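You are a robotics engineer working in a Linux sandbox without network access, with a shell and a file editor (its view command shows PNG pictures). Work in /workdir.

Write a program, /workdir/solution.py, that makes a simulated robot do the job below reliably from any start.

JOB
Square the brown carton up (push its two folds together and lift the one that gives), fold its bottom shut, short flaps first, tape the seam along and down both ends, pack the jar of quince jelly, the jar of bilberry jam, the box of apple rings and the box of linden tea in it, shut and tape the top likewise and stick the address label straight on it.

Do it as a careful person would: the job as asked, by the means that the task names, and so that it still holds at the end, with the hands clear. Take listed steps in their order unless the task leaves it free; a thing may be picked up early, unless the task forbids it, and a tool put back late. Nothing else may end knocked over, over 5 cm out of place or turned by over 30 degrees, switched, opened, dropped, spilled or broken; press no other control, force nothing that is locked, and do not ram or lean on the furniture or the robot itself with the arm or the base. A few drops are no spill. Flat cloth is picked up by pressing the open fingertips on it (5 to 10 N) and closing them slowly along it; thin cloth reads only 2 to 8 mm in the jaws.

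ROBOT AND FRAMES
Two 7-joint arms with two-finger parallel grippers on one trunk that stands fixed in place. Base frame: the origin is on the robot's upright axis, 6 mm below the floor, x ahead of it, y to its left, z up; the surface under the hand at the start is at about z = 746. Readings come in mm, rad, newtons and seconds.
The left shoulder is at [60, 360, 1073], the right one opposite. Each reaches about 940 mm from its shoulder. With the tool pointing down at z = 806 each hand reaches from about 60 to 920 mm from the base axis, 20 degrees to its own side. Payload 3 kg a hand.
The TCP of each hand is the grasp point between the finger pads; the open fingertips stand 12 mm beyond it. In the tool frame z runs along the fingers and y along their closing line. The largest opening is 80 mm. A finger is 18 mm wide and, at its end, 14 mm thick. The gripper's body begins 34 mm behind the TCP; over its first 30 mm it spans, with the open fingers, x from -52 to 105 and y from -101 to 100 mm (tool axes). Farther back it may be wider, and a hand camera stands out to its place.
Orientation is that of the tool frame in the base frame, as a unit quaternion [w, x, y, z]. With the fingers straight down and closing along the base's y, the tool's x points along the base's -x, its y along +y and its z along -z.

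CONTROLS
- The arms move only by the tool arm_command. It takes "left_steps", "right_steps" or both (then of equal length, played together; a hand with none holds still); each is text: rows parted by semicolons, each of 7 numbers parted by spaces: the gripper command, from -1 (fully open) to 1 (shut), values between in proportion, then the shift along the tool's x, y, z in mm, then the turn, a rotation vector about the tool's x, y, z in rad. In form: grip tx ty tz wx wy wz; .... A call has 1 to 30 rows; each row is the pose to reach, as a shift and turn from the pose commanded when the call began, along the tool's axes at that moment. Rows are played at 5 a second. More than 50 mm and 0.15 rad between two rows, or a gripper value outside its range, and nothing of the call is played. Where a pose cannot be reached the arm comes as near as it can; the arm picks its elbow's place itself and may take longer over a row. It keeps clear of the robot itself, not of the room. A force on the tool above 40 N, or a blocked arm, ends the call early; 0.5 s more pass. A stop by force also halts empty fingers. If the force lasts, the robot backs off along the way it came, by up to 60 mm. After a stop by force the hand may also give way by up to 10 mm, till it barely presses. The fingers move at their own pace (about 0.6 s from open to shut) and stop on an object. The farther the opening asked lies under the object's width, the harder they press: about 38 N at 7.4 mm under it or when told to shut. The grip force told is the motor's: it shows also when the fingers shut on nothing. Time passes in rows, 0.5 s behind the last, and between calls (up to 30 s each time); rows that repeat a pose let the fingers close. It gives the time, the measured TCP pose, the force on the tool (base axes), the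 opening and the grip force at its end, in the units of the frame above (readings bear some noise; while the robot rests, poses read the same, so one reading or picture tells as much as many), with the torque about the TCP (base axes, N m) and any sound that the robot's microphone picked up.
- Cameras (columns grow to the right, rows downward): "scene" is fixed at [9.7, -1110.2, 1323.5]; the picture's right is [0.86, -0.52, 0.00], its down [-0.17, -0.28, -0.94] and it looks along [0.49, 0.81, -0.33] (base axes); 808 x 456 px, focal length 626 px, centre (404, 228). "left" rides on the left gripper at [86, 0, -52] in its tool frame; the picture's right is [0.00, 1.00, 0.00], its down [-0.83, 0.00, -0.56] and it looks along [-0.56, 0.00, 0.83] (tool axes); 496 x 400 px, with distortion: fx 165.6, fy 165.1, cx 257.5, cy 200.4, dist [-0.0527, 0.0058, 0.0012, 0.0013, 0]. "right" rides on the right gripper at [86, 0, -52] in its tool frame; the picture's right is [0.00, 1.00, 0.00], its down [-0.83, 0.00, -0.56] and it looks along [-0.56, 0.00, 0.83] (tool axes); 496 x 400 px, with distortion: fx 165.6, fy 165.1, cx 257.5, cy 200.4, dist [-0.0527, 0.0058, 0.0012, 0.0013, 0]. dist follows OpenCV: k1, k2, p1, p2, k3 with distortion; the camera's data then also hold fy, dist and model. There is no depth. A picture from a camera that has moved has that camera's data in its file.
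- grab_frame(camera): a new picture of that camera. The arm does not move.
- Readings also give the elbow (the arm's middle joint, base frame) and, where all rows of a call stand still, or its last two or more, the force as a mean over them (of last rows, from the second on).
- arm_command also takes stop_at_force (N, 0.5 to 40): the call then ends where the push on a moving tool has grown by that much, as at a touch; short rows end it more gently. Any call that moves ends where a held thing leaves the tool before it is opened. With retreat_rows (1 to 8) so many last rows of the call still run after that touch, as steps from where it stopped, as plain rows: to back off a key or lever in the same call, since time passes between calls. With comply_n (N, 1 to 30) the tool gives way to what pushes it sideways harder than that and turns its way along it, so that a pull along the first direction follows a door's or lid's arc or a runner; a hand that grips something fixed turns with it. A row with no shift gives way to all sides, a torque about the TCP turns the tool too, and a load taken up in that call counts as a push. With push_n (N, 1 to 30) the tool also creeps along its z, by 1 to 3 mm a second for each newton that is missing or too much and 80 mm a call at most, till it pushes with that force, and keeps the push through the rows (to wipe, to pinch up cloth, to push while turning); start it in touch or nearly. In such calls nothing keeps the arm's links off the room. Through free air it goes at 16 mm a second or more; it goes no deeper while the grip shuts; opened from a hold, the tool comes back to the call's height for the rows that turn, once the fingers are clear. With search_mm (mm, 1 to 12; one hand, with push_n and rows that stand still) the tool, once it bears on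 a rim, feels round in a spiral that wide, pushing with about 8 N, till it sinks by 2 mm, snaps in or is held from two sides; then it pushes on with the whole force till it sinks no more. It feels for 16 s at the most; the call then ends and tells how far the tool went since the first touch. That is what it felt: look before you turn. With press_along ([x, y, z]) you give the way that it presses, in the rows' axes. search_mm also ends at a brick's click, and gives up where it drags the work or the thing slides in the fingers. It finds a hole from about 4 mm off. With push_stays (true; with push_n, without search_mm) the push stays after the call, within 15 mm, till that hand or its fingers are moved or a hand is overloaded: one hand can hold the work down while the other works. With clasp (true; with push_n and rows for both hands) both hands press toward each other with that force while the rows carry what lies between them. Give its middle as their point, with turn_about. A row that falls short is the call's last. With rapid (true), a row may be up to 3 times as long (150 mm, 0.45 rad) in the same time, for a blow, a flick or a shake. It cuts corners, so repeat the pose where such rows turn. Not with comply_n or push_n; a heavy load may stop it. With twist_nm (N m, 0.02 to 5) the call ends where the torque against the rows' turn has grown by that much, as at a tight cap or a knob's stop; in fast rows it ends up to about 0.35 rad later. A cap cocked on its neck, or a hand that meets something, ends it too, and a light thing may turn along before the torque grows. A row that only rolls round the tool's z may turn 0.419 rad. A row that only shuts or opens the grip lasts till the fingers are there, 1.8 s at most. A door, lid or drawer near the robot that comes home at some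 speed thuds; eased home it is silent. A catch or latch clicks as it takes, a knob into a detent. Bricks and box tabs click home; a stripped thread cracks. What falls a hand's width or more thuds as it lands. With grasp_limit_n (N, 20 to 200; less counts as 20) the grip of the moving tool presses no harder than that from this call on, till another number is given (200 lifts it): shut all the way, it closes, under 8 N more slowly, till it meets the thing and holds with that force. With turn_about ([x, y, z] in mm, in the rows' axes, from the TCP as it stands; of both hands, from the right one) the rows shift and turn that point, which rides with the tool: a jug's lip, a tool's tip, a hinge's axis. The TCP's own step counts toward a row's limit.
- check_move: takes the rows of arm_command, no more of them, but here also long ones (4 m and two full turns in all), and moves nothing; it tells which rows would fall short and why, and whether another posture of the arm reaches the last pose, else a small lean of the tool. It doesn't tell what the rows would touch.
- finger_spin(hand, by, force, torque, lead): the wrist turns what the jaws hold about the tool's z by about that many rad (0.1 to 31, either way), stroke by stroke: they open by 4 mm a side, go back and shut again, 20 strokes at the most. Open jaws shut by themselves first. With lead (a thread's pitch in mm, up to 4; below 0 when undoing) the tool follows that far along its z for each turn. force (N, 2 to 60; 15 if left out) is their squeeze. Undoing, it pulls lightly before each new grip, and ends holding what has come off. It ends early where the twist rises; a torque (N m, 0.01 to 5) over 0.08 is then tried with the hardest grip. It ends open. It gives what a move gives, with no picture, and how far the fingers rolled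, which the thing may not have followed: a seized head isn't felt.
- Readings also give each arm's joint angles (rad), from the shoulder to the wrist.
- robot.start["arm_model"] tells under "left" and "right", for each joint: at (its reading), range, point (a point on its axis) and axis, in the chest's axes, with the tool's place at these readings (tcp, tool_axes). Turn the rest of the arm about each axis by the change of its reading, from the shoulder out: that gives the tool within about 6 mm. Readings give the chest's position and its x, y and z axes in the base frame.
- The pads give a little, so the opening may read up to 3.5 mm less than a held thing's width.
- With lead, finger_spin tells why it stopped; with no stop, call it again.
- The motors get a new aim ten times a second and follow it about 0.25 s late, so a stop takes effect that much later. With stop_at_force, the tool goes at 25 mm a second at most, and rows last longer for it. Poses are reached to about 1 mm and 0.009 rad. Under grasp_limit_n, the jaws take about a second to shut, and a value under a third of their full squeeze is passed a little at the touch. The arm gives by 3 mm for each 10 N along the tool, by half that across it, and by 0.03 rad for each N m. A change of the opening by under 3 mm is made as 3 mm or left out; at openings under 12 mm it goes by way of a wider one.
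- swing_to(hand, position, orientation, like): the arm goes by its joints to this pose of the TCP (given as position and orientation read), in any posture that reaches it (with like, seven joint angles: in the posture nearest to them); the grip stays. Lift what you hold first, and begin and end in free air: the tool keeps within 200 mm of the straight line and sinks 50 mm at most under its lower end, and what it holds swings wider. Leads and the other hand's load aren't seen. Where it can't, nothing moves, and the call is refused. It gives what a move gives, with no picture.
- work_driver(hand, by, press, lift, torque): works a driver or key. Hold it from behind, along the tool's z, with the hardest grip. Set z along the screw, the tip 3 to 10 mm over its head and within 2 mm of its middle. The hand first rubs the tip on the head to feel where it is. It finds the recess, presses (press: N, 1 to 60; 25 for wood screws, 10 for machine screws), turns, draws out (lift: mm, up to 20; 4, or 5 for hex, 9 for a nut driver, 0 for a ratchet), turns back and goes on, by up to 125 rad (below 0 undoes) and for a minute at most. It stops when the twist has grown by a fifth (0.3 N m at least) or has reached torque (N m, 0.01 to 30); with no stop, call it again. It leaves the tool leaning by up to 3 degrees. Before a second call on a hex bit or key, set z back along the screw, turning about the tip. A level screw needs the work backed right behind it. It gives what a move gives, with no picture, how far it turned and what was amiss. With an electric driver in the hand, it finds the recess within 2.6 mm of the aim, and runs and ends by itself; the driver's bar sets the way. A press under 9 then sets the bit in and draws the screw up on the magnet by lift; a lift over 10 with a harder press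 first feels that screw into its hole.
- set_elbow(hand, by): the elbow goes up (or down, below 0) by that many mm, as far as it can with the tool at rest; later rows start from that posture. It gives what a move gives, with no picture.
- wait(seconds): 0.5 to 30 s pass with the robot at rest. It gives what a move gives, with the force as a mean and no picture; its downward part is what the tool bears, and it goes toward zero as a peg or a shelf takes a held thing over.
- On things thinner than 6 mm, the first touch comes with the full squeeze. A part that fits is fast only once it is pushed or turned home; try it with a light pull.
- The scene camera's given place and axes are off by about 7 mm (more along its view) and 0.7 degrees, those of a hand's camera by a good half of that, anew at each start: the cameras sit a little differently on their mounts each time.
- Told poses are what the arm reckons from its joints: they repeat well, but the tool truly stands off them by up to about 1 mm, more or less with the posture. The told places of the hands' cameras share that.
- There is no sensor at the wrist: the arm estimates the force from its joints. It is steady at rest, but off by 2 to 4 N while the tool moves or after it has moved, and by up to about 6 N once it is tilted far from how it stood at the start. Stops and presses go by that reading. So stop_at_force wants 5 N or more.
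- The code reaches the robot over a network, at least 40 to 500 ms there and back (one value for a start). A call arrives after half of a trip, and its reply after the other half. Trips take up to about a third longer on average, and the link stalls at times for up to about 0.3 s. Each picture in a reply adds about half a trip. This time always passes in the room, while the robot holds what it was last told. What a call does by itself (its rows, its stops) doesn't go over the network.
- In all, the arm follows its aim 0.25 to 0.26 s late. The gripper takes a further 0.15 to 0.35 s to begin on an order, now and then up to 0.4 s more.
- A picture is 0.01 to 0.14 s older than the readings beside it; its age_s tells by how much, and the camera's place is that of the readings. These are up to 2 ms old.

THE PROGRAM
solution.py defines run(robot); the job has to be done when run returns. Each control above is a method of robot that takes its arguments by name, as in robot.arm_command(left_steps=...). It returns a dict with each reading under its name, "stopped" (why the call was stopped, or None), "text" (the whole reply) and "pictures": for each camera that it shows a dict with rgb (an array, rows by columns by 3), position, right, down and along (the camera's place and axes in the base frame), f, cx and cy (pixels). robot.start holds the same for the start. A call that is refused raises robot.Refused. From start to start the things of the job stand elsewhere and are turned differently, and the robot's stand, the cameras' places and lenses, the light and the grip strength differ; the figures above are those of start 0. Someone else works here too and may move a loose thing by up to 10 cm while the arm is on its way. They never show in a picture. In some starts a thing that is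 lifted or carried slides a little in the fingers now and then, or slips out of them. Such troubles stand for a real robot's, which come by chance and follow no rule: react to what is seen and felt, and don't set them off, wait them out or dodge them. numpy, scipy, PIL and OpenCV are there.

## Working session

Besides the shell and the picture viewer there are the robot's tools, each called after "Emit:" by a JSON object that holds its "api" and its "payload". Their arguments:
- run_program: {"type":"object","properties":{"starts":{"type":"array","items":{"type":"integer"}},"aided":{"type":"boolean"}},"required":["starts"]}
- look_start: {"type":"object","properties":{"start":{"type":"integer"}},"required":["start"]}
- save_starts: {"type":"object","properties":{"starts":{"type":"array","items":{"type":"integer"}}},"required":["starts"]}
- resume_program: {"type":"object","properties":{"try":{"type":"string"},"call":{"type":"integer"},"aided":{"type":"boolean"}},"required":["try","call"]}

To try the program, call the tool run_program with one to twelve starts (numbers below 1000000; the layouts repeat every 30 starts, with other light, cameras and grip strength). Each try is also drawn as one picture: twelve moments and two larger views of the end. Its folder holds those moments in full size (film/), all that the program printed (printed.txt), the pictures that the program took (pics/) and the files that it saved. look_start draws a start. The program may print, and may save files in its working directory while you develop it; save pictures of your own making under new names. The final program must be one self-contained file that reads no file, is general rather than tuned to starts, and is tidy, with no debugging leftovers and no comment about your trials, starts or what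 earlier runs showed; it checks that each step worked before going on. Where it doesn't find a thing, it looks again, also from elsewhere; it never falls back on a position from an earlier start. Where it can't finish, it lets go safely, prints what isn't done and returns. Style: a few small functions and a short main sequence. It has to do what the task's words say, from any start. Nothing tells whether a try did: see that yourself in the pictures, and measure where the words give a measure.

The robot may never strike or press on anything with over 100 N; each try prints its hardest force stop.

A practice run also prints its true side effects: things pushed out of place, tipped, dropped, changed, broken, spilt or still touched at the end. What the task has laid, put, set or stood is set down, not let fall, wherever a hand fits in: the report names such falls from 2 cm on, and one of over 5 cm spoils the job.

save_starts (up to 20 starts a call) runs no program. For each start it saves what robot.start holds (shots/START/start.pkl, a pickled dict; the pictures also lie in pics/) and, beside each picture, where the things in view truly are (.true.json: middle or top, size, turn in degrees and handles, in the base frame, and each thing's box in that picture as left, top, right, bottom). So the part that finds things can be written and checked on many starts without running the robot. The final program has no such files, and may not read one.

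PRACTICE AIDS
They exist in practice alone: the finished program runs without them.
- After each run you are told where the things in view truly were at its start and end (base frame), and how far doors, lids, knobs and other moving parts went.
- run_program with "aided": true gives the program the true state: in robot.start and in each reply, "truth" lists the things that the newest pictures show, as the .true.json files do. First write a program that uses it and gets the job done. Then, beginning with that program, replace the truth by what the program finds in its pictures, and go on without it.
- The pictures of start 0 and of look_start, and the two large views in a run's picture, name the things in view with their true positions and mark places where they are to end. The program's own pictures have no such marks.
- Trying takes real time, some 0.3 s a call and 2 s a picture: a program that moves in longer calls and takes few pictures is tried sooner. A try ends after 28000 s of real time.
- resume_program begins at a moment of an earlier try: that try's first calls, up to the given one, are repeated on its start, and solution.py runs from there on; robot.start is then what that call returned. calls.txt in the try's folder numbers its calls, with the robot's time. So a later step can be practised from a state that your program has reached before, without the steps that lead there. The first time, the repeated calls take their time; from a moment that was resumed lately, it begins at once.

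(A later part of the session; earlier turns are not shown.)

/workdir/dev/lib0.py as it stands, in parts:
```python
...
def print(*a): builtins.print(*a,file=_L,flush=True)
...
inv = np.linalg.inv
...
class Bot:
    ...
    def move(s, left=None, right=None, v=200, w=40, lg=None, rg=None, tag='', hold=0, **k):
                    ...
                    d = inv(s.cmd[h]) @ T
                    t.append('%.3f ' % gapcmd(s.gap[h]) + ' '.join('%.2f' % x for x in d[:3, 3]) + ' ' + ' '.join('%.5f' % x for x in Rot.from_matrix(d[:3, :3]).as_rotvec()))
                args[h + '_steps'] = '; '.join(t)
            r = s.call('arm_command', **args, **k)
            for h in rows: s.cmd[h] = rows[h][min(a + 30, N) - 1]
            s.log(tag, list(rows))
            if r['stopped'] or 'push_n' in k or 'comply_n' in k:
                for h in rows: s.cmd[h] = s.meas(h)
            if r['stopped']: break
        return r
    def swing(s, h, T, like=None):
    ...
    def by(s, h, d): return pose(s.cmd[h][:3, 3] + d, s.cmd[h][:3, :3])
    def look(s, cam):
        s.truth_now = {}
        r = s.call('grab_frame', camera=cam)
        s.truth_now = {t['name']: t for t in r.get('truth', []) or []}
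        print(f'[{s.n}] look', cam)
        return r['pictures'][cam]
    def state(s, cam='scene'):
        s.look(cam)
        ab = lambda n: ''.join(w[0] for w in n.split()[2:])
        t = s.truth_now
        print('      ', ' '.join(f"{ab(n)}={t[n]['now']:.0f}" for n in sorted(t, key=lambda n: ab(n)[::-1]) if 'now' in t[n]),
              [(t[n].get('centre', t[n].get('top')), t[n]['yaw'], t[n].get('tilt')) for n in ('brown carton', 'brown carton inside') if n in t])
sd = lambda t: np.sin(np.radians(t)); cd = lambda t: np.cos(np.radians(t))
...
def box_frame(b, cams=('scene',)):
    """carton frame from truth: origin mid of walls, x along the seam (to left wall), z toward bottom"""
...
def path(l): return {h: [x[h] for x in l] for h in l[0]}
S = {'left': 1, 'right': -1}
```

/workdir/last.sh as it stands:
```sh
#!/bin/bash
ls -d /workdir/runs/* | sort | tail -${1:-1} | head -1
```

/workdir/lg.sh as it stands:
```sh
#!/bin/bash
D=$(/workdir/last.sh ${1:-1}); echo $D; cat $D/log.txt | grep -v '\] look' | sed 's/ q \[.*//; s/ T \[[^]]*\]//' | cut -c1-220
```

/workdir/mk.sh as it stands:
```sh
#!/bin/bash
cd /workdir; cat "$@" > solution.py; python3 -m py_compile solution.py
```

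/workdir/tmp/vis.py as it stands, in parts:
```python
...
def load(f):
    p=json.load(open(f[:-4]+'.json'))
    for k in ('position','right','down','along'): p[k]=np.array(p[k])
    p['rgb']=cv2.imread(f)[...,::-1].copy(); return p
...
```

```bash
cd /workdir && cat > tmp/kin.py <<'EOF'
import numpy as np, pickle
from scipy.spatial.transform import Rotation as Rot
from scipy.optimize import minimize
np.set_printoptions(precision=2, suppress=True, linewidth=200)
A = lambda *v: np.array(v, float)
X, Y, Z = np.eye(3)
def unit(v): v = np.asarray(v, float); return v / np.linalg.norm(v)
def rot(axis, deg): return Rot.from_rotvec(unit(axis) * np.radians(deg)).as_matrix()
def tool(z, x):
    z = unit(z); x = unit(np.asarray(x, float) - z * (z @ np.asarray(x, float)))
    return np.column_stack([x, np.cross(z, x), z])
DOWN = tool(-Z, -X)
def pose(p, R):
    T = np.eye(4); T[:3, :3] = R; T[:3, 3] = p; return T
def at(R, p, tip=A(0, 0, 12)): return pose(p - R @ tip, R)
M = pickle.load(open('/workdir/shots/5/start.pkl', 'rb'))['arm_model']
RNG = np.array(M['left']['range'])
def rod(a, t):
    K = np.array([[0, -a[2], a[1]], [a[2], 0, -a[0]], [-a[1], a[0], 0]]); return np.eye(3) + np.sin(t) * K + (1 - np.cos(t)) * K @ K
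def fk(h, q):
    m = M[h]; R = np.eye(3); t = A(0, 0, 1073.1); P = []; Ax = []
    for a, p, q0, qi in zip(m['axis'], m['point'], m['at'], q):
        a = unit(a); p = A(*p); P.append(R @ p + t); Ax.append(R @ a)
        r = rod(a, qi - q0); t = t + R @ (p - r @ p); R = R @ r
    T = pose(R @ m['tcp'] + t, R @ np.array(m['tool_axes']).T)
    P = np.array(P); Ax = np.array(Ax)
    return T, P, np.vstack([np.cross(Ax, T[:3, 3] - P).T / 300, Ax.T])
def ik(h, T, q, n=60, centre=0.0):
    q = np.array(q, float)
    for i in range(n):
        F, P, J = fk(h, q)
        e = np.r_[(T[:3, 3] - F[:3, 3]) / 300, Rot.from_matrix(T[:3, :3] @ F[:3, :3].T).as_rotvec()]
        if np.linalg.norm(e) < 1e-4 and not centre: break
        Jp = J.T @ np.linalg.inv(J @ J.T + 1e-3 * np.eye(6))
        push = np.exp(-(q - RNG[:, 0]) / .2) - np.exp(-(RNG[:, 1] - q) / .2)
        d = Jp @ e + (np.eye(7) - np.linalg.pinv(J) @ J) @ push * (centre if i < n - 8 else 0)
        q = np.clip(q + d / max(1, np.abs(d).max() / .3), *RNG.T)
    return q, np.linalg.norm(e)
def margin(q): return np.minimum(q - RNG[:, 0], RNG[:, 1] - q)
HOME = A(0.3, 0, 0, 2.2, 0, 0.95, 0.3)
def track(h, Ts, q=HOME, centre=0.05):
    out = []
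    for T in Ts:
        F = fk(h, q)[0]; w = Rot.from_matrix(F[:3, :3].T @ T[:3, :3]).as_rotvec()
        for t in np.linspace(0, 1, 7)[1:]:
            q, e = ik(h, pose(F[:3, 3] + t * (T[:3, 3] - F[:3, 3]), F[:3, :3] @ Rot.from_rotvec(w * t).as_matrix()), q, 14, centre)
        out.append((q, e))
    return out
def show(name, h, Ts, q=HOME):
    for q, e in track(h, Ts if isinstance(Ts, list) else [Ts], q):
        P = fk(h, q)[1]
        print(name, h[0], 'e%.3f' % e, 'm%.2f@%d' % (margin(q).min(), margin(q).argmin() + 1), q, 'elb', P[3].round(), 'wr', P[5].round())
    return q
EOF
cat > tmp/k1.py <<'EOF'
from kin import *
for x in (420,500,580):
  for y in (0,80):
    for z in (850,930):
        for t in (0,25):
            show(f'{x},{y},{z} t{t}','left',at(rot(X,-t)@tool(-Z,-Y),A(x,y,z)))
EOF
cd tmp && python3 k1.py
```

```text
420,0,850 t0 l e0.167 m0.00@7 [ 1.14  0.26 -0.34  2.37  0.17  0.53  2.08] elb [ 150.  229. 1358.] wr [ 351.   54. 1069.]
420,0,850 t25 l e0.000 m0.58@4 [0.52 0.23 0.28 2.46 1.04 0.28 1.37] elb [ 178.  266. 1363.] wr [ 334.   77. 1056.]
420,0,930 t0 l e0.286 m0.00@7 [ 0.71  0.07  0.08  2.35 -0.01  0.72  2.08] elb [ 136.  287. 1382.] wr [ 358.   63. 1149.]
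420,0,930 t25 l e0.000 m0.44@7 [0.53 0.01 0.24 2.5  0.8  0.44 1.64] elb [ 122.  301. 1388.] wr [ 332.   98. 1126.]
420,80,850 t0 l e0.141 m0.00@7 [ 0.74  0.13 -0.08  2.55  0.02  0.46  2.08] elb [ 155.  282. 1376.] wr [ 350.  133. 1069.]
420,80,850 t25 l e0.000 m0.44@4 [0.46 0.12 0.2  2.59 1.13 0.35 1.17] elb [ 158.  292. 1377.] wr [ 339.  141. 1063.]
420,80,930 t0 l e0.129 m0.00@7 [ 0.34 -0.07  0.32  2.52  0.04  0.69  2.08] elb [ 104.  317. 1394.] wr [ 349.  132. 1149.]
420,80,930 t25 l e0.000 m0.40@4 [ 0.46 -0.12  0.16  2.64  0.84  0.51  1.47] elb [  93.  329. 1397.] wr [ 332.  165. 1132.]
500,0,850 t0 l e0.064 m0.00@7 [ 0.96  0.39 -0.27  2.15  0.17  0.62  2.08] elb [ 190.  214. 1335.] wr [ 426.   47. 1069.]
500,0,850 t25 l e0.000 m0.62@7 [0.48 0.35 0.2  2.27 0.84 0.37 1.45] elb [ 216.  261. 1343.] wr [ 413.   83. 1053.]
500,0,930 t0 l e0.148 m0.00@7 [ 0.84  0.23 -0.16  2.13  0.05  0.78  2.08] elb [ 170.  256. 1363.] wr [ 430.   53. 1149.]
500,0,930 t25 l e0.000 m0.44@7 [0.49 0.16 0.15 2.29 0.69 0.52 1.63] elb [ 171.  286. 1371.] wr [ 412.   98. 1126.]
500,80,850 t0 l e0.027 m0.00@7 [ 0.67  0.27 -0.1   2.33  0.05  0.54  2.08] elb [ 194.  265. 1355.] wr [ 424.  125. 1069.]
500,80,850 t25 l e0.000 m0.64@4 [0.39 0.26 0.15 2.39 0.93 0.42 1.26] elb [ 202.  288. 1358.] wr [ 416.  148. 1060.]
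500,80,930 t0 l e0.065 m0.00@7 [ 0.53  0.1   0.04  2.3  -0.01  0.73  2.08] elb [ 158.  299. 1379.] wr [ 426.  128. 1149.]
500,80,930 t25 l e0.000 m0.61@7 [0.41 0.06 0.1  2.42 0.74 0.57 1.47] elb [ 149.  312. 1384.] wr [ 412.  164. 1132.]
580,0,850 t0 l e0.015 m0.00@7 [ 0.77  0.53 -0.17  1.9   0.13  0.72  2.08] elb [ 236.  210. 1304.] wr [ 504.   44. 1069.]
580,0,850 t25 l e0.000 m0.57@7 [0.46 0.49 0.12 2.04 0.71 0.49 1.51] elb [ 253.  254. 1314.] wr [ 492.   88. 1051.]
580,0,930 t0 l e0.048 m0.00@7 [ 0.76  0.4  -0.16  1.88  0.08  0.87  2.08] elb [ 213.  234. 1333.] wr [ 505.   46. 1149.]
580,0,930 t25 l e0.000 m0.44@7 [0.47 0.33 0.08 2.05 0.61 0.62 1.64] elb [ 217.  273. 1346.] wr [ 492.   98. 1126.]
580,80,850 t0 l e0.000 m0.05@7 [ 0.58  0.43 -0.09  2.07  0.06  0.65  2.02] elb [ 236.  253. 1326.] wr [ 501.  119. 1069.]
580,80,850 t25 l e0.000 m0.74@7 [0.36 0.4  0.09 2.15 0.78 0.52 1.34] elb [ 244.  283. 1331.] wr [ 494.  154. 1057.]
580,80,930 t0 l e0.000 m0.02@7 [ 0.52  0.28 -0.03  2.05  0.01  0.81  2.06] elb [ 206.  278. 1354.] wr [ 502.  121. 1149.]
580,80,930 t25 l e0.000 m0.60@7 [0.38 0.24 0.05 2.17 0.66 0.66 1.48] elb [ 202.  299. 1361.] wr [ 492.  165. 1132.]
```

```bash
cd /workdir && cat > dev/e9.py <<'EOF'
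def run(robot):
    b = Bot(robot); zt = 733
    b.move(left=b.by('left', A(0, 50, 150)), right=b.by('right', A(0, -30, 200)))
    f = A(438, 68, 870 + 50.5 + 74)
    R0 = tool(-Z, Y)
    b.move(right=[pose(f + Z * 50, R0), pose(f, R0)], left=pose([500, 330, 1100], rot(X, -25) @ tool(-Z, -Y)), rg=50); b.move(rg=0, hold=2)
    c = A(530, 30, 870 + 50.5)
    b.move(right=pose(c - Y * 87 + Z * 74 - 6 * X, DOWN), v=80, hold=2)
    b.move(rg=60, hold=2); b.move(right=[b.by('right', Z * 50), b.by('right', A(0, -200, 50))]); box_frame(b)
    def hand(h, a, y, z, t):
        s = S[h]
        return at(rot(X, -s * t) @ tool(-Z, -s * Y), c + A(a, y, z), A(-9, 0, 12))
    L = lambda a, z, y=10, t=25: hand('left', a, y, z, t)
    def edge(s, t, dz): return L(s * (122 - 86 * sd(t)), -4 + 86 * cd(t) + 4 * sd(t) - dz)
    b.move(left=[edge(1, 0, -50), edge(1, 0, -10)], lg=0)
    b.move(left=edge(1, 0, 1), v=20, hold=2); b.state('left')
    b.move(left=edge(1, 0, 3), v=20, hold=2)
    for ts in ((5, 10), (15, 20, 25), (35, 45), (55, 65), (75, 90)):
        b.move(left=[edge(1, t, 3) for t in ts], v=40, hold=2); b.state('left')
    b.move(left=L(44, -30), v=40, hold=2); b.state('left')
    b.move(left=[L(36, 0), L(50, 80)], v=80, hold=2); b.state('left')
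    b.move(left=[edge(-1, 40, -20)] + [edge(-1, t, 2) for t in (43, 55, 65, 75, 90)] + [L(-44, -30)], v=60, hold=2); b.state('left')
    b.move(left=[L(-36, 0), L(-40, 70), L(0, 70)], v=80); b.move(lg=80, hold=2); b.state('left')
    b.move(left=L(0, -3), v=50, hold=2); b.state('left'); box_frame(b)
EOF
./mk.sh dev/lib0.py dev/e9.py
```

```text
(no output)
```

Emit:
{"api": "resume_program", "payload": {"try": "014_start5", "call": 68, "aided": true}}

```text
start 5: the program ran to its end; ended at 183 s after 33 calls; force stops 2, the hardest at 45 N; side effects: parcel right bottom is still touched; parcel left bottom is still touched; picture: runs/017_start5/film.png
truly, at the start (base frame, mm): jar of quince jelly middle [427.0, 408.0, 764.0], turned 179.0 degrees; brown carton inside top [511.0, 136.0, 822.0], turned -88.0 degrees; jar of bilberry jam middle [736.0, -221.0, 764.0], turned 68.0 degrees; box of apple rings middle [432.0, -239.0, 753.0], turned -98.0 degrees; box of linden tea middle [600.0, 367.0, 751.0], turned 173.0 degrees; address label middle [751.0, 377.0, 808.0], turned -59.0 degrees; brown carton back bottom flap middle [469.0, -35.0, 745.0], turned to 0.0 degrees (shut 90.0, open 0.0); brown carton right bottom flap middle [475.0, -70.0, 738.0], turned to -0.0 degrees (shut 90.0, open 0.0); brown carton back wall middle [563.0, -31.0, 745.0], turned to 178.0 degrees (shut 90.0, open 0.0); brown carton right wall middle [565.0, -67.0, 738.0], turned to 2.0 degrees (shut 90.0, open 0.0); brown carton left bottom flap middle [464.0, 170.0, 742.0], turned to 0.0 degrees (shut 90.0, open 0.0); brown carton left wall middle [554.0, 173.0, 742.0], turned to 2.0 degrees (shut 90.0, open 0.0); brown carton front bottom flap middle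 [462.0, 134.0, 735.0], turned to 0.0 degrees (shut 90.0, open 0.0); brown carton left top flap middle [644.0, 177.0, 742.0], turned to 0.0 degrees (shut 90.0, open 0.0); brown carton back top flap middle [657.0, -27.0, 745.0], turned to 0.0 degrees (shut 90.0, open 0.0); label feeder middle [773.0, 390.0, 771.0], turned -59.0 degrees
truly, at the end (base frame, mm): brown carton middle [502.0, -51.0, 870.0], turned 2.0 degrees; jar of quince jelly middle [427.0, 408.0, 764.0], turned 179.0 degrees; brown carton inside top [499.0, 36.0, 914.0], turned 2.0 degrees; jar of bilberry jam middle [736.0, -221.0, 764.0], turned 68.0 degrees; box of apple rings middle [432.0, -239.0, 753.0], turned -98.0 degrees; brown carton right bottom flap middle [581.0, 40.0, 916.0], turned to 90.0 degrees (shut 90.0, open 0.0); brown carton back bottom flap middle [503.0, 123.0, 964.0], turned to -0.8 degrees (shut 90.0, open 0.0); brown carton front bottom flap middle [502.0, -52.0, 964.0], turned to -1.4 degrees (shut 90.0, open 0.0); brown carton back wall middle [503.0, 123.0, 870.0], turned to 92.3 degrees (shut 90.0, open 0.0); brown carton left bottom flap middle [418.0, 32.0, 937.0], turned to 61.7 degrees (shut 90.0, open 0.0); brown carton right wall middle [624.0, 40.0, 870.0], turned to 87.7 degrees (shut 90.0, open 0.0); brown carton left wall middle [380.0, 32.0, 870.0], turned to 87.7 degrees (shut 90.0, open 0.0); brown carton back top flap middle [503.0, 122.0, 776.0], turned to 1.6 degrees (shut 90.0, open 0.0); brown carton right top flap middle [624.0, 40.0, 780.0], turned to -0.0 degrees (shut 90.0, open 0.0); brown carton front top flap middle [502.0, -50.0, 776.0], turned to 0.9 degrees (shut 90.0, open 0.0); brown carton left top flap middle [380.0, 32.0, 780.0],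 turned to -0.0 degrees (shut 90.0, open 0.0)
truly, parts that move: brown carton back bottom flap turns from 90 (shut) to 0 (open) degrees: 0 at the start, -3.7 to 1.5 on the way, -0.8 at the end; brown carton right bottom flap turns from 90 (shut) to 0 (open) degrees: -0 at the start, -0.5 to 101.5 on the way, 90 at the end; brown carton back wall turns from 90 (shut) to 0 (open) degrees: 178 at the start, 92.3 to 178 on the way, 92.3 at the end; brown carton right wall turns from 90 (shut) to 0 (open) degrees: 2 at the start, 2 to 87.7 on the way, 87.7 at the end; brown carton left bottom flap turns from 90 (shut) to 0 (open) degrees: 0 at the start, 0 to 70.7 on the way, 61.7 at the end; brown carton left wall turns from 90 (shut) to 0 (open) degrees: 2 at the start, 2 to 87.7 on the way, 87.7 at the end; brown carton front bottom flap turns from 90 (shut) to 0 (open) degrees: 0 at the start, -1.8 to 0 on the way, -1.4 at the end; brown carton left top flap turns from 90 (shut) to 0 (open) degrees: 0 at the start, 0 to 0 on the way, -0 at the end
```

```bash
cd /workdir && ./lg.sh; CROP=150,50,650,400 ./show.py -1 5 280 left:0,2,3,5,6,7,8,9,10 scene:-1:
```

```text
/workdir/runs/017_start5
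[1] t=124.3  
      l [540.6, 282.5, 1018.6] err [ 0.7  0.2 -0.5] 0.2 F [-1.5, 0.0, 1.6] gap 79.6 0.0
      r [540.2, -142.2, 1069.2] err [-0.3 -0.4  0.9] 0.3 F [0.1, -0.3, 1.2] gap 80.0 0.0
[2] t=130.2  
      l [500.8, 330.8, 1100.0] err [0.8 0.8 0. ] 0.1 F [0.0, 0.6, 1.7] gap 79.6 0.2
      r [436.6, 67.4, 994.6] err [-1.4 -0.6  0.1] 0.3 F [0.0, 0.8, 1.4] gap 49.9 0.1
[3] t=132.5  
      r [437.1, 67.5, 994.8] err [-0.9 -0.5  0.3] 0.4 F [-0.1, 0.7, 1.0] gap 3.1 41.3
[4] t=136.2  
      r [523.2, -57.5, 994.6] err [-0.8 -0.5  0.1] 0.3 F [0.6, 2.7, -2.6] gap 3.1 40.4
[5] t=138.4  
      r [523.2, -57.2, 994.9] err [-0.8 -0.2  0.4] 0.2 F [0.1, 2.3, -1.5] gap 60.1 0.1
[6] t=140.7  
      r [523.4, -257.2, 1045.4] err [-0.6 -0.2  0.9] 0.4 F [2.1, 0.7, -0.3] gap 60.1 0.1
       bbf=1 fbf=-1 lbf=43 rbf=-0 btf=0 ftf=1 ltf=0 bw=95 lw=85 rw=85 [([523.0, -57.0, 870.0], 0.0, 90)]
box [529.3  29.1 869.5] [[-0.999, 0.032, 0.001], [-0.032, -0.999, 0.005], [0.001, 0.005, 1.0]] 7 4.5
[8] t=144.2  
      l [652.4, 37.2, 1026.9] err [ 0.4  0.3 -0.3] 0.4 F [-1.0, 1.2, 1.0] gap 0.0 32.0
[9] t=146.1  
      l [653.2, 37.5, 1018.3] err [1.2 0.6 2.1] 0.2 F [0.2, -0.8, 5.6] gap 0.0 32.2
       bbf=1 fbf=-2 lbf=43 rbf=-0 btf=0 ftf=1 rtf=-0 bw=95 lw=85 rw=85 [([523.0, -57.0, 870.0], 1.0, 90), ([522.0, 29.0, 914.0], 1.0, None)]
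[11] t=148.2  
      l [653.6, 37.7, 1018.2] err [1.6 0.8 4. ] 0.3 F [-0.1, -0.9, 9.5] gap 0.0 31.3
[12] t=149.9  
      l [639.2, 38.5, 1017.1] err [2.1 1.6 3.5] 0.2 F [1.9, 0.0, 9.5] gap 0.0 31.8
       bbf=1 fbf=-2 lbf=43 rbf=9 btf=0 ftf=1 rtf=-0 bw=95 lw=85 rw=85 [([523.0, -58.0, 870.0], 1.0, 90), ([522.0, 29.0, 914.0], 1.0, None)]
[14] t=152.3  
      l [617.5, 38.9, 1010.8] err [1.8 2.  3. ] 0.3 F [1.1, 2.3, 7.6] gap 0.0 31.4
       bbf=0 fbf=-2 lbf=43 rbf=24 btf=-0 ftf=2 rtf=-0 bw=95 lw=85 rw=85 [([523.0, -59.0, 870.0], 1.0, 90), ([522.0, 28.0, 914.0], 1.0, None)]
[16] t=154.9  
      l [592.8, 38.9, 994.3] err [1.6 2.  2.5] 0.1 F [-1.4, 3.6, 9.6] gap 0.0 31.3
       bbf=-2 fbf=-2 lbf=43 rbf=44 btf=-1 ftf=3 rtf=-0 bw=95 lw=85 rw=85 [([523.0, -61.0, 870.0], 1.0, 90), ([522.0, 26.0, 914.0], 1.0, None)]
[18] t=157.6  
      l [575.3, 38.3, 970.0] err [1.2 1.4 1.9] 0.2 F [-0.8, 0.2, 7.4] gap 0.0 31.7
       bbf=-4 fbf=-2 lbf=43 rbf=65 btf=-1 ftf=3 rtf=-0 bw=94 lw=86 rw=86 [([524.0, -61.0, 870.0], 0.0, 90), ([524.0, 26.0, 914.0], 0.0, None)]
[20] t=160.4  
      l [568.4, 38.6, 935.7] err [2.4 1.7 3.5] 1.5 F [3.5, 0.4, 9.7] gap 0.0 31.8
       bbf=-3 fbf=-1 lbf=52 rbf=89 btf=1 ftf=1 rtf=-0 bw=92 lw=88 rw=88 [([525.0, -56.0, 870.0], 2.0, 90), ([522.0, 31.0, 914.0], 2.0, None)]
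[22] t=162.8  STOP stopped in row 6 (left hand): the force on the tool passed its limit at 42 N (the readings are from after the stop); the commanded pose is now the measured one
      l [576.7, 38.8, 922.1] err [ 2.7  1.9 16.9] 3.1 F [1.1, -0.1, 3.8] gap 0.4 0.1
       bbf=-0 fbf=-1 lbf=43 rbf=102 btf=1 ftf=1 rtf=-0 bw=92 lw=88 rw=88 [([527.0, -56.0, 870.0], 4.0, 90), ([521.0, 31.0, 914.0], 4.0, None)]
[24] t=166.3  
      l [578.6, 38.2, 1014.2] err [-1.4  1.3 -1. ] 0.4 F [-0.1, 0.8, 0.6] gap 0.0 0.0
       bbf=-2 fbf=-1 lbf=43 rbf=58 btf=1 ftf=1 rtf=-0 bw=94 lw=86 rw=86 [([514.0, -56.0, 870.0], 3.0, 90), ([510.0, 30.0, 914.0], 3.0, None)]
[26] t=172.8  STOP stopped in row 26 (left hand): the force on the tool passed its limit at 45 N (the readings are from after the stop); the commanded pose is now the measured one
      l [491.5, 40.1, 920.6] err [ 5.5  3.2 15.4] 3.4 F [1.0, 0.2, 2.6] gap 0.0 0.0
       bbf=-0 fbf=-2 lbf=71 rbf=70 btf=2 ftf=1 ltf=-0 bw=92 lw=88 rw=88 [([502.0, -51.0, 870.0], 2.0, 90), ([499.0, 36.0, 914.0], 2.0, None)]
[28] t=175.9  
      l [528.9, 37.7, 1005.5] err [-1.1  0.8  0.3] 0.8 F [0.3, 1.3, 0.5] gap 0.0 0.0
[29] t=178.2  
      l [528.9, 37.6, 1005.5] err [-1.1  0.7  0.3] 0.7 F [0.7, 1.4, 0.5] gap 79.6 0.1
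       bbf=-0 fbf=-2 lbf=44 rbf=70 btf=2 ftf=1 rtf=-0 bw=92 lw=88 rw=88 [([502.0, -51.0, 870.0], 2.0, 90), ([499.0, 35.0, 914.0], 2.0, None)]
[31] t=181.7  
      l [530.0, 37.5, 934.2] err [0.  0.6 2. ] 0.7 F [-0.1, 0.5, 6.0] gap 79.6 0.0
       bbf=-1 fbf=-1 lbf=62 rbf=90 btf=2 ftf=1 rtf=-0 bw=92 lw=88 rw=88 [([502.0, -51.0, 870.0], 2.0, 90), ([499.0, 36.0, 914.0], 2.0, None)]
       bbf=-1 fbf=-1 lbf=62 rbf=90 btf=2 ftf=1 rtf=-0 bw=92 lw=88 rw=88 [([502.0, -51.0, 870.0], 2.0, 90), ([499.0, 36.0, 914.0], 2.0, None)]
box [502.6  36.3 869.5] [[-1.0, -0.017, -0.002], [0.017, -1.0, -0.002], [-0.002, -0.002, 1.0]] 7 2.5
```

View /workdir/tmp/m.png

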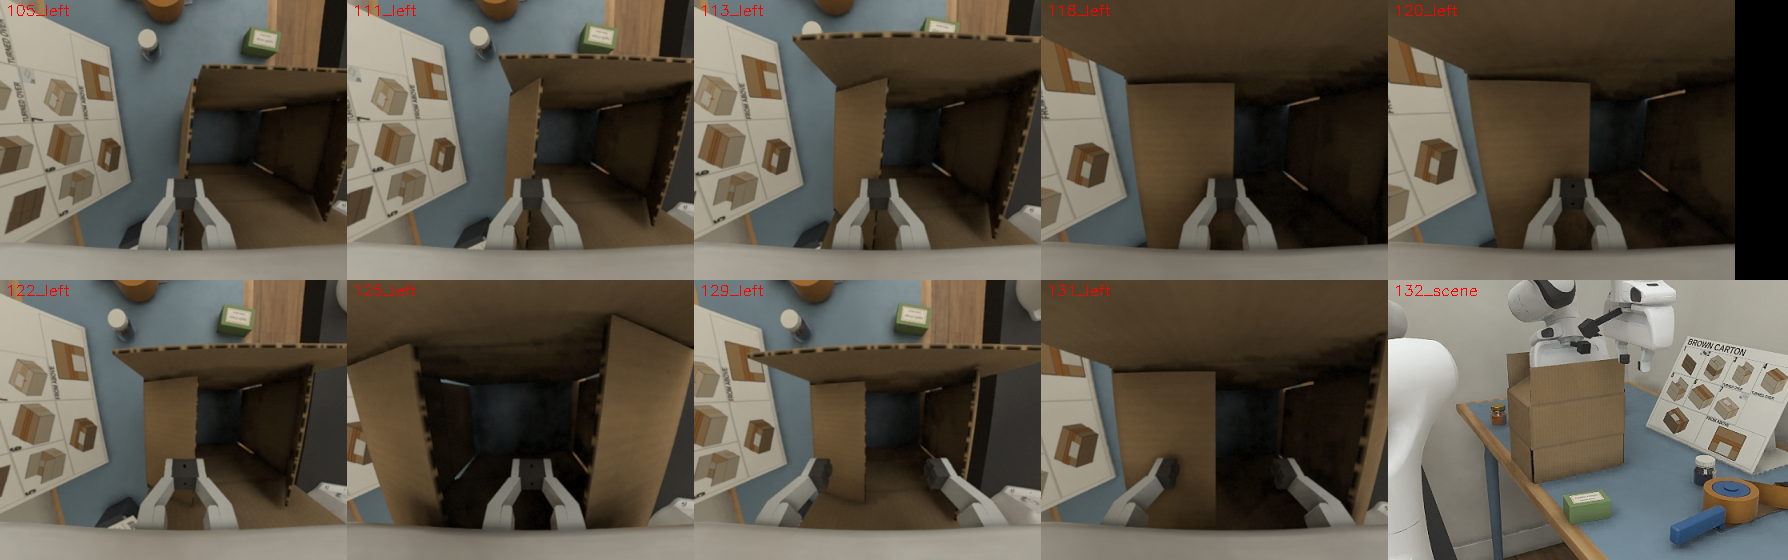

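```bash
cd /workdir && cat > dev/e10.py <<'EOF'
def frame(b):
    B = box_frame(b)
    t = b.truth_now['brown carton']
    return pose(B[:3, 3] + Z * 50.5, rot(Z, t['yaw']))
def run(robot):
    b = Bot(robot); zt = 733
    C = frame(b)
    def hand(h, a, y, z, t, tip=A(-9, 0, 12)):
        s = S[h]
        return C @ at(rot(X, -s * t) @ tool(-Z, -s * Y), A(a, y, z), tip)
    L = lambda a, z, y=5, t=22: hand('left', a, y, z, t)
    def face(s, t, r=36): return L(s * (120 - r * sd(t) + 4 * cd(t) - (54 if t > 90 else 54 - 14 * (1 - sd(t)))), -4 + (r if t > 90 else r + 14) * cd(t) + 4 * sd(t))
    b.move(left=L(40, 80), lg=80, hold=2)
    for s in (1, -1):
        b.move(left=L(s * 45, 80))
        b.move(left=[face(s, t) for t in (35, 50, 70, 90, 110, 130)], v=40, hold=2); b.state('left')
        b.move(left=[face(s, t) for t in (110, 90, 70, 50, 35)] + [L(s * 45, 80)], v=80, hold=2); b.state('left')
    C = frame(b)
    b.move(left=L(0, 60))
    b.move(left=L(0, -4), v=40, hold=2); b.state('left'); C = frame(b)
    def arc(h, t, r, tilt=55):
        return hand(h, 0, S[h] * (85 - r * sd(t) + 4 * cd(t)), r * cd(t) + 4 * sd(t), tilt, A(9 if t + tilt < 90 else -9, 0, 12))
    b.move(right=[hand('right', 0, -160, 120, 55), arc('right', -15, 70, 75)], rg=60)
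    for ts in ((0, 10), (20, 30), (45, 60), (75, 90)):
        r = b.move(right=[arc('right', t, 70 - t / 6, 75) if t < 15 else arc('right', t, 55, 80 - t / 6) for t in ts], v=40, hold=2); b.state('left')
        if r['stopped']: return
    b.look('scene')
    b.move(left=[L(0, 30), L(0, 110, 30)], v=80); b.state('left')
    b.move(left=[L(0, 110, 130, 60), arc('left', -15, 70, 75)])
    for ts in ((0, 10), (20, 30), (45, 60), (75, 90)):
        r = b.move(left=[arc('left', t, 70 - t / 6, 75) if t < 15 else arc('left', t, 55, 80 - t / 6) for t in ts], v=40, hold=2); b.state('right')
        if r['stopped']: return
    b.move(**{h: arc(h, 96, 55, 65) for h in S}, v=20, hold=2); b.state()
    b.move(**path([{h: arc(h, t, 55, 65) for h in S} for t in (70, 50, 30, 10)]), v=80, hold=2); frame(b)
EOF
./mk.sh dev/lib0.py dev/e10.py
```

```text
(no output)
```

Emit:
{"api": "resume_program", "payload": {"try": "017_start5", "call": 92, "aided": true}}

```text
start 5: the program ran to its end; ended at 218 s after 32 calls; force stops 4, the hardest at 69 N; side effects: parcel back bottom is still touched; picture: runs/018_start5/film.png
truly, at the start (base frame, mm): jar of quince jelly middle [427.0, 408.0, 764.0], turned 179.0 degrees; brown carton inside top [511.0, 136.0, 822.0], turned -88.0 degrees; jar of bilberry jam middle [736.0, -221.0, 764.0], turned 68.0 degrees; box of apple rings middle [432.0, -239.0, 753.0], turned -98.0 degrees; box of linden tea middle [600.0, 367.0, 751.0], turned 173.0 degrees; address label middle [751.0, 377.0, 808.0], turned -59.0 degrees; brown carton back bottom flap middle [469.0, -35.0, 745.0], turned to 0.0 degrees (shut 90.0, open 0.0); brown carton right bottom flap middle [475.0, -70.0, 738.0], turned to -0.0 degrees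 (shut 90.0, open 0.0); brown carton back wall middle [563.0, -31.0, 745.0], turned to 178.0 degrees (shut 90.0, open 0.0); brown carton right wall middle [565.0, -67.0, 738.0], turned to 2.0 degrees (shut 90.0, open 0.0); brown carton left bottom flap middle [464.0, 170.0, 742.0], turned to 0.0 degrees (shut 90.0, open 0.0); brown carton left wall middle [554.0, 173.0, 742.0], turned to 2.0 degrees (shut 90.0, open 0.0); brown carton front bottom flap middle [462.0, 134.0, 735.0], turned to 0.0 degrees (shut 90.0, open 0.0); brown carton left top flap middle [644.0, 177.0, 742.0], turned to 0.0 degrees (shut 90.0, open 0.0); brown carton back top flap middle [657.0, -27.0, 745.0], turned to 0.0 degrees (shut 90.0, open 0.0); label feeder middle [773.0, 390.0, 771.0], turned -59.0 degrees
truly, at the end (base frame, mm): brown carton middle [500.0, 10.0, 870.0], turned 6.0 degrees; jar of quince jelly middle [427.0, 408.0, 764.0], turned 179.0 degrees; brown carton inside top [491.0, 96.0, 914.0], turned 6.0 degrees; jar of bilberry jam middle [736.0, -221.0, 764.0], turned 68.0 degrees; box of apple rings middle [432.0, -239.0, 753.0], turned -98.0 degrees; address label middle [751.0, 377.0, 808.0], turned -59.0 degrees; brown carton front bottom flap middle [499.0, 12.0, 964.0], turned to 3.1 degrees (shut 90.0, open 0.0); brown carton back bottom flap middle [486.0, 183.0, 964.0], turned to -0.0 degrees (shut 90.0, open 0.0); brown carton left bottom flap middle [412.0, 88.0, 933.0], turned to 67.8 degrees (shut 90.0, open 0.0); brown carton right bottom flap middle [572.0, 105.0, 926.0], turned to 76.9 degrees (shut 90.0, open 0.0); brown carton back wall middle [486.0, 183.0, 870.0], turned to 91.3 degrees (shut 90.0, open 0.0); brown carton front top flap middle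 [499.0, 11.0, 776.0], turned to 1.5 degrees (shut 90.0, open 0.0); brown carton left wall middle [372.0, 85.0, 870.0], turned to 88.7 degrees (shut 90.0, open 0.0); brown carton left top flap middle [372.0, 85.0, 780.0], turned to 0.0 degrees (shut 90.0, open 0.0); brown carton right top flap middle [614.0, 108.0, 780.0], turned to -0.0 degrees (shut 90.0, open 0.0); brown carton back top flap middle [486.0, 182.0, 776.0], turned to 1.0 degrees (shut 90.0, open 0.0)
truly, parts that move: brown carton back bottom flap turns from 90 (shut) to 0 (open) degrees: 0 at the start, -3.7 to 1.5 on the way, -0 at the end; brown carton right bottom flap turns from 90 (shut) to 0 (open) degrees: -0 at the start, -0.5 to 142 on the way, 76.9 at the end; brown carton back wall turns from 90 (shut) to 0 (open) degrees: 178 at the start, 91.1 to 178 on the way, 91.3 at the end; brown carton right wall turns from 90 (shut) to 0 (open) degrees: 2 at the start, 2 to 88.9 on the way, 88.7 at the end; brown carton left bottom flap turns from 90 (shut) to 0 (open) degrees: 0 at the start, 0 to 116.1 on the way, 67.8 at the end; brown carton left wall turns from 90 (shut) to 0 (open) degrees: 2 at the start, 2 to 88.9 on the way, 88.7 at the end; brown carton front bottom flap turns from 90 (shut) to 0 (open) degrees: 0 at the start, -1.8 to 12.3 on the way, 3.1 at the end; brown carton left top flap turns from 90 (shut) to 0 (open) degrees: 0 at the start, 0 to 0 on the way, 0 at the end
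```

```bash
cd /workdir && ./lg.sh; CROP=150,50,650,400 ./show.py -1 5 280 left:0,3,4,6,8,9 scene:2:
```

```text
/workdir/runs/018_start5
       bbf=-2 fbf=-1 lbf=43 rbf=58 btf=1 ftf=1 ltf=0 rtf=-0 bw=94 lw=86 rw=86 [([514.0, -56.0, 870.0], 3.0, 90)]
box [515.   30.5 869.5] [[-1.0, -0.026, 0.0], [0.026, -1.0, 0.0], [0.0, 0.0, 1.0]] 8 3.2
[2] t=168.4  
      l [554.7, 33.4, 1014.7] err [-0.2 -0.3  0.2] 0.3 F [0.5, 0.7, -0.6] gap 79.6 0.1
[3] t=169.4  
      l [560.0, 33.8, 1013.8] err [ 0.1 -0.2 -0.7] 0.3 F [-0.3, 0.7, 0.0] gap 79.6 0.1
[4] t=174.3  
      l [553.0, 34.4, 915.4] err [2.3 0.9 5. ] 1.0 F [3.8, 2.0, 13.1] gap 78.8 0.0
       bbf=-2 fbf=-1 lbf=69 rbf=142 btf=1 ftf=1 rtf=-0 bw=91 lw=89 rw=89 [([504.0, -55.0, 870.0], 4.0, 90), ([497.0, 32.0, 914.0], 4.0, None)]
[6] t=178.2  
      l [559.5, 34.1, 1014.6] err [-0.4  0.1  0.1] 0.3 F [0.0, 0.8, 0.6] gap 79.6 0.0
       bbf=-2 fbf=-1 lbf=44 rbf=110 btf=0 ftf=2 rtf=-0 bw=92 lw=88 rw=88 [([501.0, -55.0, 870.0], 5.0, 90), ([493.0, 32.0, 914.0], 5.0, None)]
[8] t=180.4  
      l [470.2, 29.6, 1013.7] err [ 0.2  0.3 -0.8] 0.3 F [0.6, 0.7, -0.2] gap 79.6 0.0
[9] t=185.3  
      l [480.7, 29.9, 911.8] err [1.6 0.1 1.4] 0.2 F [1.1, 0.0, 6.0] gap 79.6 0.0
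       bbf=-1 fbf=-1 lbf=116 rbf=88 btf=1 ftf=1 ltf=0 bw=92 lw=88 rw=88 [([509.0, -54.0, 870.0], 5.0, 90), ([502.0, 32.0, 914.0], 5.0, None)]
[11] t=189.1  
      l [470.0, 29.6, 1014.1] err [-0.   0.3 -0.4] 0.3 F [-0.7, 0.4, 1.2] gap 79.6 0.1
       bbf=-1 fbf=-1 lbf=63 rbf=77 btf=1 ftf=1 ltf=0 bw=93 lw=87 rw=87 [([508.0, -53.0, 870.0], 5.0, 90), ([501.0, 33.0, 914.0], 5.0, None)]
       bbf=-1 fbf=-1 lbf=63 rbf=77 btf=1 ftf=1 ltf=0 bw=93 lw=87 rw=87 [([508.0, -53.0, 870.0], 5.0, 90), ([501.0, 33.0, 914.0], 5.0, None)]
box [504.2  33.2 869.5] [[-0.998, -0.062, 0.002], [0.062, -0.998, 0.002], [0.002, 0.002, 1.0]] 7 2.2
[14] t=191.4  
      l [504.7, 34.6, 994.1] err [ 0.6  0.3 -0.4] 0.2 F [0.3, 0.7, 0.4] gap 79.6 0.1
[15] t=194.3  
      l [505.0, 34.3, 930.4] err [ 0.9 -0.  -0.1] 0.2 F [0.7, 1.3, 3.1] gap 79.6 0.0
       bbf=-1 fbf=-1 lbf=92 rbf=93 btf=1 ftf=1 rtf=-0 bw=92 lw=88 rw=88 [([499.0, -55.0, 870.0], 5.0, 90), ([492.0, 32.0, 914.0], 5.0, None)]
       bbf=-1 fbf=-1 lbf=92 rbf=93 btf=1 ftf=1 rtf=-0 bw=92 lw=88 rw=88 [([499.0, -55.0, 870.0], 5.0, 90), ([492.0, 32.0, 914.0], 5.0, None)]
box [495.8  32.5 869.5] [[-0.998, -0.063, -0.002], [0.063, -0.998, -0.002], [-0.002, -0.002, 1.0]] 7 2.8
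[18] t=199.5  
      r [506.0, -88.5, 980.8] err [-0.3 -0.6 -0.2] 0.2 F [-1.1, 0.4, 2.3] gap 60.1 0.0
[19] t=201.8  
      r [504.2, -59.2, 983.0] err [ 0.5 -1.1  0.6] 0.2 F [1.1, -0.4, 5.3] gap 60.1 0.1
       bbf=-1 fbf=7 lbf=92 rbf=93 btf=2 ftf=1 rtf=-0 bw=92 lw=88 rw=88 [([500.0, -52.0, 870.0], 5.0, 90), ([492.0, 34.0, 914.0], 5.0, None)]
[21] t=204.4  
      r [502.0, -39.1, 982.1] err [ 0.1 -1.7  0.7] 0.3 F [2.1, -2.6, 5.5] gap 60.1 0.0
       bbf=-1 fbf=11 lbf=92 rbf=93 btf=4 ftf=0 rtf=-0 bw=92 lw=88 rw=88 [([498.0, -37.0, 870.0], 5.0, 90), ([491.0, 49.0, 914.0], 5.0, None)]
[23] t=207.0  
      r [500.5, -17.0, 963.6] err [ 0.6 -2.1  0.1] 0.1 F [0.8, -4.8, 4.3] gap 60.1 0.0
       bbf=-1 fbf=12 lbf=92 rbf=92 btf=4 ftf=-2 ltf=0 rtf=-0 bw=92 lw=88 rw=88 [([496.0, -12.0, 870.0], 5.0, 90)]
[25] t=209.7  
      r [499.8, -7.8, 939.0] err [ 0.8 -3.4  1.8] 0.6 F [-0.5, -6.5, 8.3] gap 60.1 0.2
       bbf=-1 fbf=8 lbf=93 rbf=94 btf=3 ftf=-2 ltf=0 rtf=-0 bw=92 lw=88 rw=88 [([495.0, 6.0, 870.0], 5.0, 90)]
[28] t=212.3  STOP stopped in row 4 (right hand): the force on the tool passed its limit at 46 N (the readings are from after the stop) (hand on the other arm); the commanded pose is now the measured one
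      l [498.7, 39.5, 939.3] err [   5.2  -19.1 -105.2] 3.3 F [3.0, 2.8, -2.4] gap 79.6 0.0
       bbf=-1 fbf=5 lbf=88 rbf=86 btf=1 ftf=0 ltf=0 rtf=-0 bw=92 lw=88 rw=88 [([492.0, 7.0, 870.0], 4.0, 90)]
[30] t=215.5  STOP stopped in row 8 (left hand): the force on the tool passed its limit at 69 N (the readings are from after the stop); the commanded pose is now the measured one
      l [485.5, 158.4, 1010.0] err [ 0.3  5.4 29. ] 5.6 F [0.3, -0.2, 1.5] gap 79.6 0.1
[31] t=217.4  STOP stopped in row 4 (left hand): the force on the tool passed its limit at 54 N (the readings are from after the stop); the commanded pose is now the measured one
      l [487.9, 146.0, 1009.8] err [ 0.1 22.8 27.4] 3.8 F [-0.3, -0.3, 7.9] gap 79.6 0.1
       bbf=-0 fbf=3 lbf=68 rbf=77 btf=1 ftf=2 ltf=0 bw=91 lw=89 [([500.0, 10.0, 870.0], 6.0, 90), ([491.0, 96.0, 914.0], 6.0, None)]
```

View /workdir/tmp/m.png

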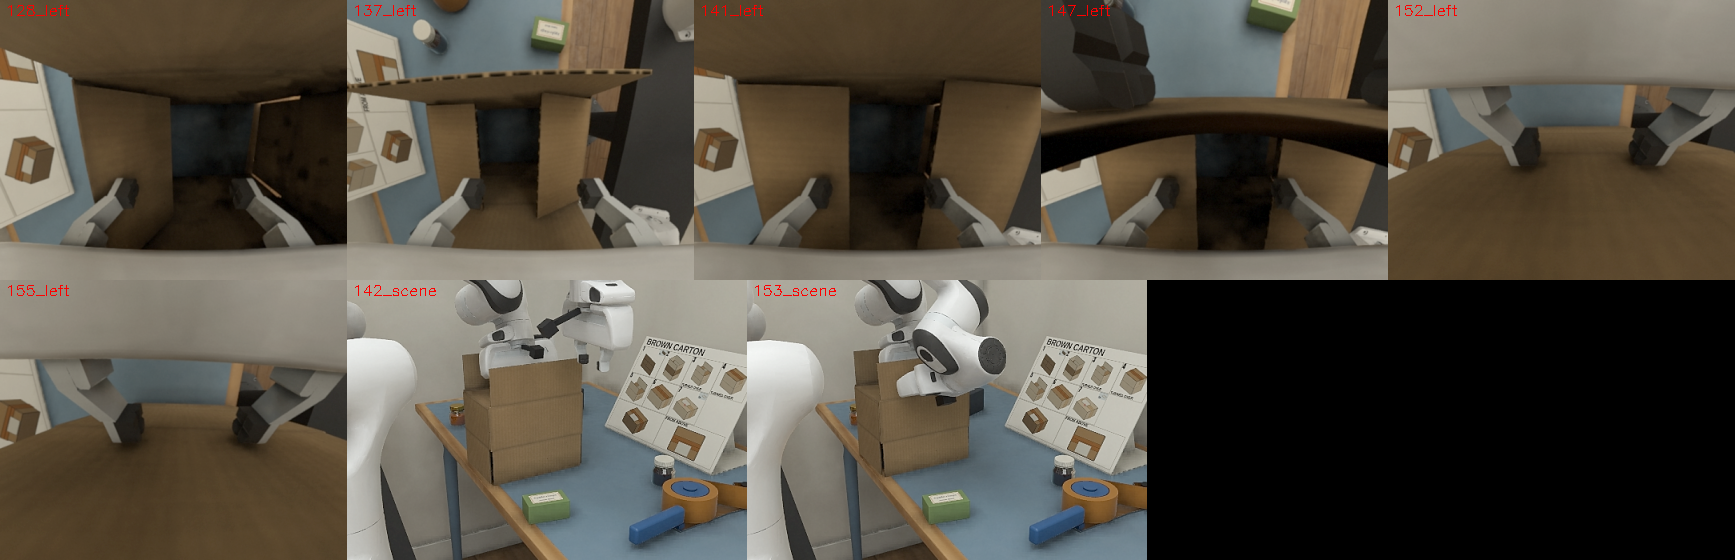

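```bash
cd /workdir && python3 - <<'EOF'
s=open('dev/lib0.py').read()
s=s.replace("            if r['stopped']: break\n","            if r['stopped'] and 'stop_at_force' not in k: s.state(); raise RuntimeError('stop')\n            if r['stopped']: break\n")
s+='''def frame(b):
    B = box_frame(b)
    t = b.truth_now['brown carton']
    return pose(B[:3, 3] + Z * 50.5, rot(Z, t['yaw']))
'''
open('dev/lib0.py','w').write(s)
EOF
cat > dev/e11.py <<'EOF'
def run(robot):
    b = Bot(robot); zt = 733
    C = frame(b)
    L = lambda a, z, y=5, t=22: C @ at(rot(X, -t) @ tool(-Z, -Y), A(a, y, z), A(-9, 0, 12))
    def edge(h, t, dz, tilt, a):
        s = S[h]
        return C @ at(rot(X, -s * tilt) @ DOWN, A(a, s * (85 - 86 * sd(t) + 4 * cd(t)), 86 * cd(t) + 4 * sd(t) - dz))
    R = lambda t, dz, tilt=25: edge('right', t, dz, tilt, -85)
    b.move(right=[R(-30, -50), R(0, -25), R(0, -8)], rg=0)
    b.move(right=R(0, 5), v=20, hold=2); b.state('right')
    for ts in ((5, 10), (20, 28), (38,)):
        b.move(right=[R(t, 5 - t / 20, 25 + t / 4) for t in ts], v=40, hold=2); b.state('left')
    b.look('scene')
    b.move(left=[L(0, 30, 12), L(0, 110, 40), L(0, 130, 200)], v=80); b.state('right')
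    for ts in ((50, 60), (70, 80)):
        b.move(right=[R(t, 3, 25) for t in ts], v=40, hold=2); b.state('right')
    b.move(right=[R(90, 0, 5)], v=20, hold=2); b.state('right')
    b.move(right=[R(90, 8, 5)], v=20, hold=2); b.state('right')
    b.move(right=[R(t, 0, 5) for t in (75, 60, 45)] + [R(0, -40), R(-70, -120, 45)], v=80, hold=2); C = frame(b)
    b.move(right=b.by('right', -Y * 100))
    R = lambda t, dz, tilt=5: edge('left', t, dz, tilt, 0)
    b.move(left=[R(0, -40), R(0, -8)], lg=0)
    b.move(left=R(0, 5), v=20, hold=2); b.state('left')
    for ts in ((5, 10), (20, 30, 40), (55, 70, 85)):
        b.move(left=[R(t, 5 - min(t, 40) / 20) for t in ts], v=40, hold=2); b.state('left')
    b.move(left=[R(90, 8)], v=20, hold=2); b.state('left')
    b.move(left=[R(t, 0) for t in (75, 60, 45)] + [R(90, -100, 0)], v=80, hold=2); C = frame(b)
    b.move(lg=80, hold=2); b.look('left')
    for z in (30, 12, 4, -2):
        b.move(left=C @ at(DOWN, A(0, 0, z)), v=25, hold=2); b.state('left')
EOF
./mk.sh dev/lib0.py dev/e11.py
```

```text
(no output)
```

Emit:
{"api": "resume_program", "payload": {"try": "018_start5", "call": 109, "aided": true}}

```text
start 5: the program crashed; ended at 240 s after 31 calls; force stops 1, the hardest at 50 N; side effects: parcel back bottom is still touched; picture: runs/019_start5/film.png
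truly, at the start (base frame, mm): jar of quince jelly middle [427.0, 408.0, 764.0], turned 179.0 degrees; brown carton inside top [511.0, 136.0, 822.0], turned -88.0 degrees; jar of bilberry jam middle [736.0, -221.0, 764.0], turned 68.0 degrees; box of apple rings middle [432.0, -239.0, 753.0], turned -98.0 degrees; box of linden tea middle [600.0, 367.0, 751.0], turned 173.0 degrees; address label middle [751.0, 377.0, 808.0], turned -59.0 degrees; brown carton back bottom flap middle [469.0, -35.0, 745.0], turned to 0.0 degrees (shut 90.0, open 0.0); brown carton right bottom flap middle [475.0, -70.0, 738.0], turned to -0.0 degrees (shut 90.0, open 0.0); brown carton back wall middle [563.0, -31.0, 745.0], turned to 178.0 degrees (shut 90.0, open 0.0); brown carton right wall middle [565.0, -67.0, 738.0], turned to 2.0 degrees (shut 90.0, open 0.0); brown carton left bottom flap middle [464.0, 170.0, 742.0], turned to 0.0 degrees (shut 90.0, open 0.0); brown carton left wall middle [554.0, 173.0, 742.0], turned to 2.0 degrees (shut 90.0, open 0.0); brown carton front bottom flap middle [462.0, 134.0, 735.0], turned to 0.0 degrees (shut 90.0, open 0.0); brown carton left top flap middle [644.0, 177.0, 742.0], turned to 0.0 degrees (shut 90.0, open 0.0); brown carton back top flap middle [657.0, -27.0, 745.0], turned to 0.0 degrees (shut 90.0, open 0.0); label feeder middle [773.0, 390.0, 771.0], turned -59.0 degrees
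truly, at the end (base frame, mm): brown carton middle [496.0, -85.0, 869.0], turned 1.0 degrees; jar of quince jelly middle [427.0, 408.0, 764.0], turned 179.0 degrees; brown carton inside top [494.0, 2.0, 914.0], turned 1.0 degrees; jar of bilberry jam middle [736.0, -221.0, 764.0], turned 68.0 degrees; box of apple rings middle [432.0, -239.0, 753.0], turned -98.0 degrees; box of linden tea middle [600.0, 367.0, 751.0], turned 173.0 degrees; address label middle [751.0, 377.0, 808.0], turned -59.0 degrees; brown carton back bottom flap middle [500.0, 90.0, 963.0], turned to -1.6 degrees (shut 90.0, open 0.0); brown carton left bottom flap middle [414.0, -1.0, 936.0], turned to 62.4 degrees (shut 90.0, open 0.0); brown carton back wall middle [500.0, 89.0, 869.0], turned to 92.6 degrees (shut 90.0, open 0.0); brown carton right bottom flap middle [578.0, 5.0, 926.0], turned to 77.1 degrees (shut 90.0, open 0.0); brown carton front bottom flap middle [496.0, -85.0, 963.0], turned to -0.4 degrees (shut 90.0, open 0.0); brown carton left wall middle [376.0, 0.0, 869.0], turned to 87.4 degrees (shut 90.0, open 0.0); brown carton right wall middle [620.0, 4.0, 869.0], turned to 87.4 degrees (shut 90.0, open 0.0); brown carton left top flap middle [375.0, 0.0, 779.0], turned to -0.8 degrees (shut 90.0, open 0.0); brown carton right top flap middle [619.0, 4.0, 779.0], turned to 1.4 degrees (shut 90.0, open 0.0)
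truly, parts that move: brown carton back bottom flap turns from 90 (shut) to 0 (open) degrees: 0 at the start, -2.7 to 4.3 on the way, -1.6 at the end; brown carton right bottom flap turns from 90 (shut) to 0 (open) degrees: -0 at the start, -0 to 142 on the way, 77.1 at the end; brown carton back wall turns from 90 (shut) to 0 (open) degrees: 178 at the start, 91.1 to 178 on the way, 92.6 at the end; brown carton right wall turns from 90 (shut) to 0 (open) degrees: 2 at the start, 2 to 88.9 on the way, 87.4 at the end; brown carton left bottom flap turns from 90 (shut) to 0 (open) degrees: 0 at the start, 0 to 116.1 on the way, 62.4 at the end; brown carton left wall turns from 90 (shut) to 0 (open) degrees: 2 at the start, 2 to 88.9 on the way, 87.4 at the end; brown carton front bottom flap turns from 90 (shut) to 0 (open) degrees: 0 at the start, -1.4 to 0.1 on the way, -0.4 at the end; brown carton left top flap turns from 90 (shut) to 0 (open) degrees: 0 at the start, -0.8 to 0 on the way, -0.8 at the end
Traceback (most recent call last):
  File "solution.py", line 154, in run
    b.move(left=[R(t, 5 - min(t, 40) / 20) for t in ts], v=40, hold=2); b.state('left')
    ~~~~~~^^^^^^^^^^^^^^^^^^^^^^^^^^^^^^^^^^^^^^^^^^^^^^^^^^^^^^^^^^^^
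  File "solution.py", line 83, in move
    if r['stopped'] and 'stop_at_force' not in k: s.state(); raise RuntimeError('stop')
                                                             ^^^^^^^^^^^^^^^^^^^^^^^^^^
RuntimeError: stop
```

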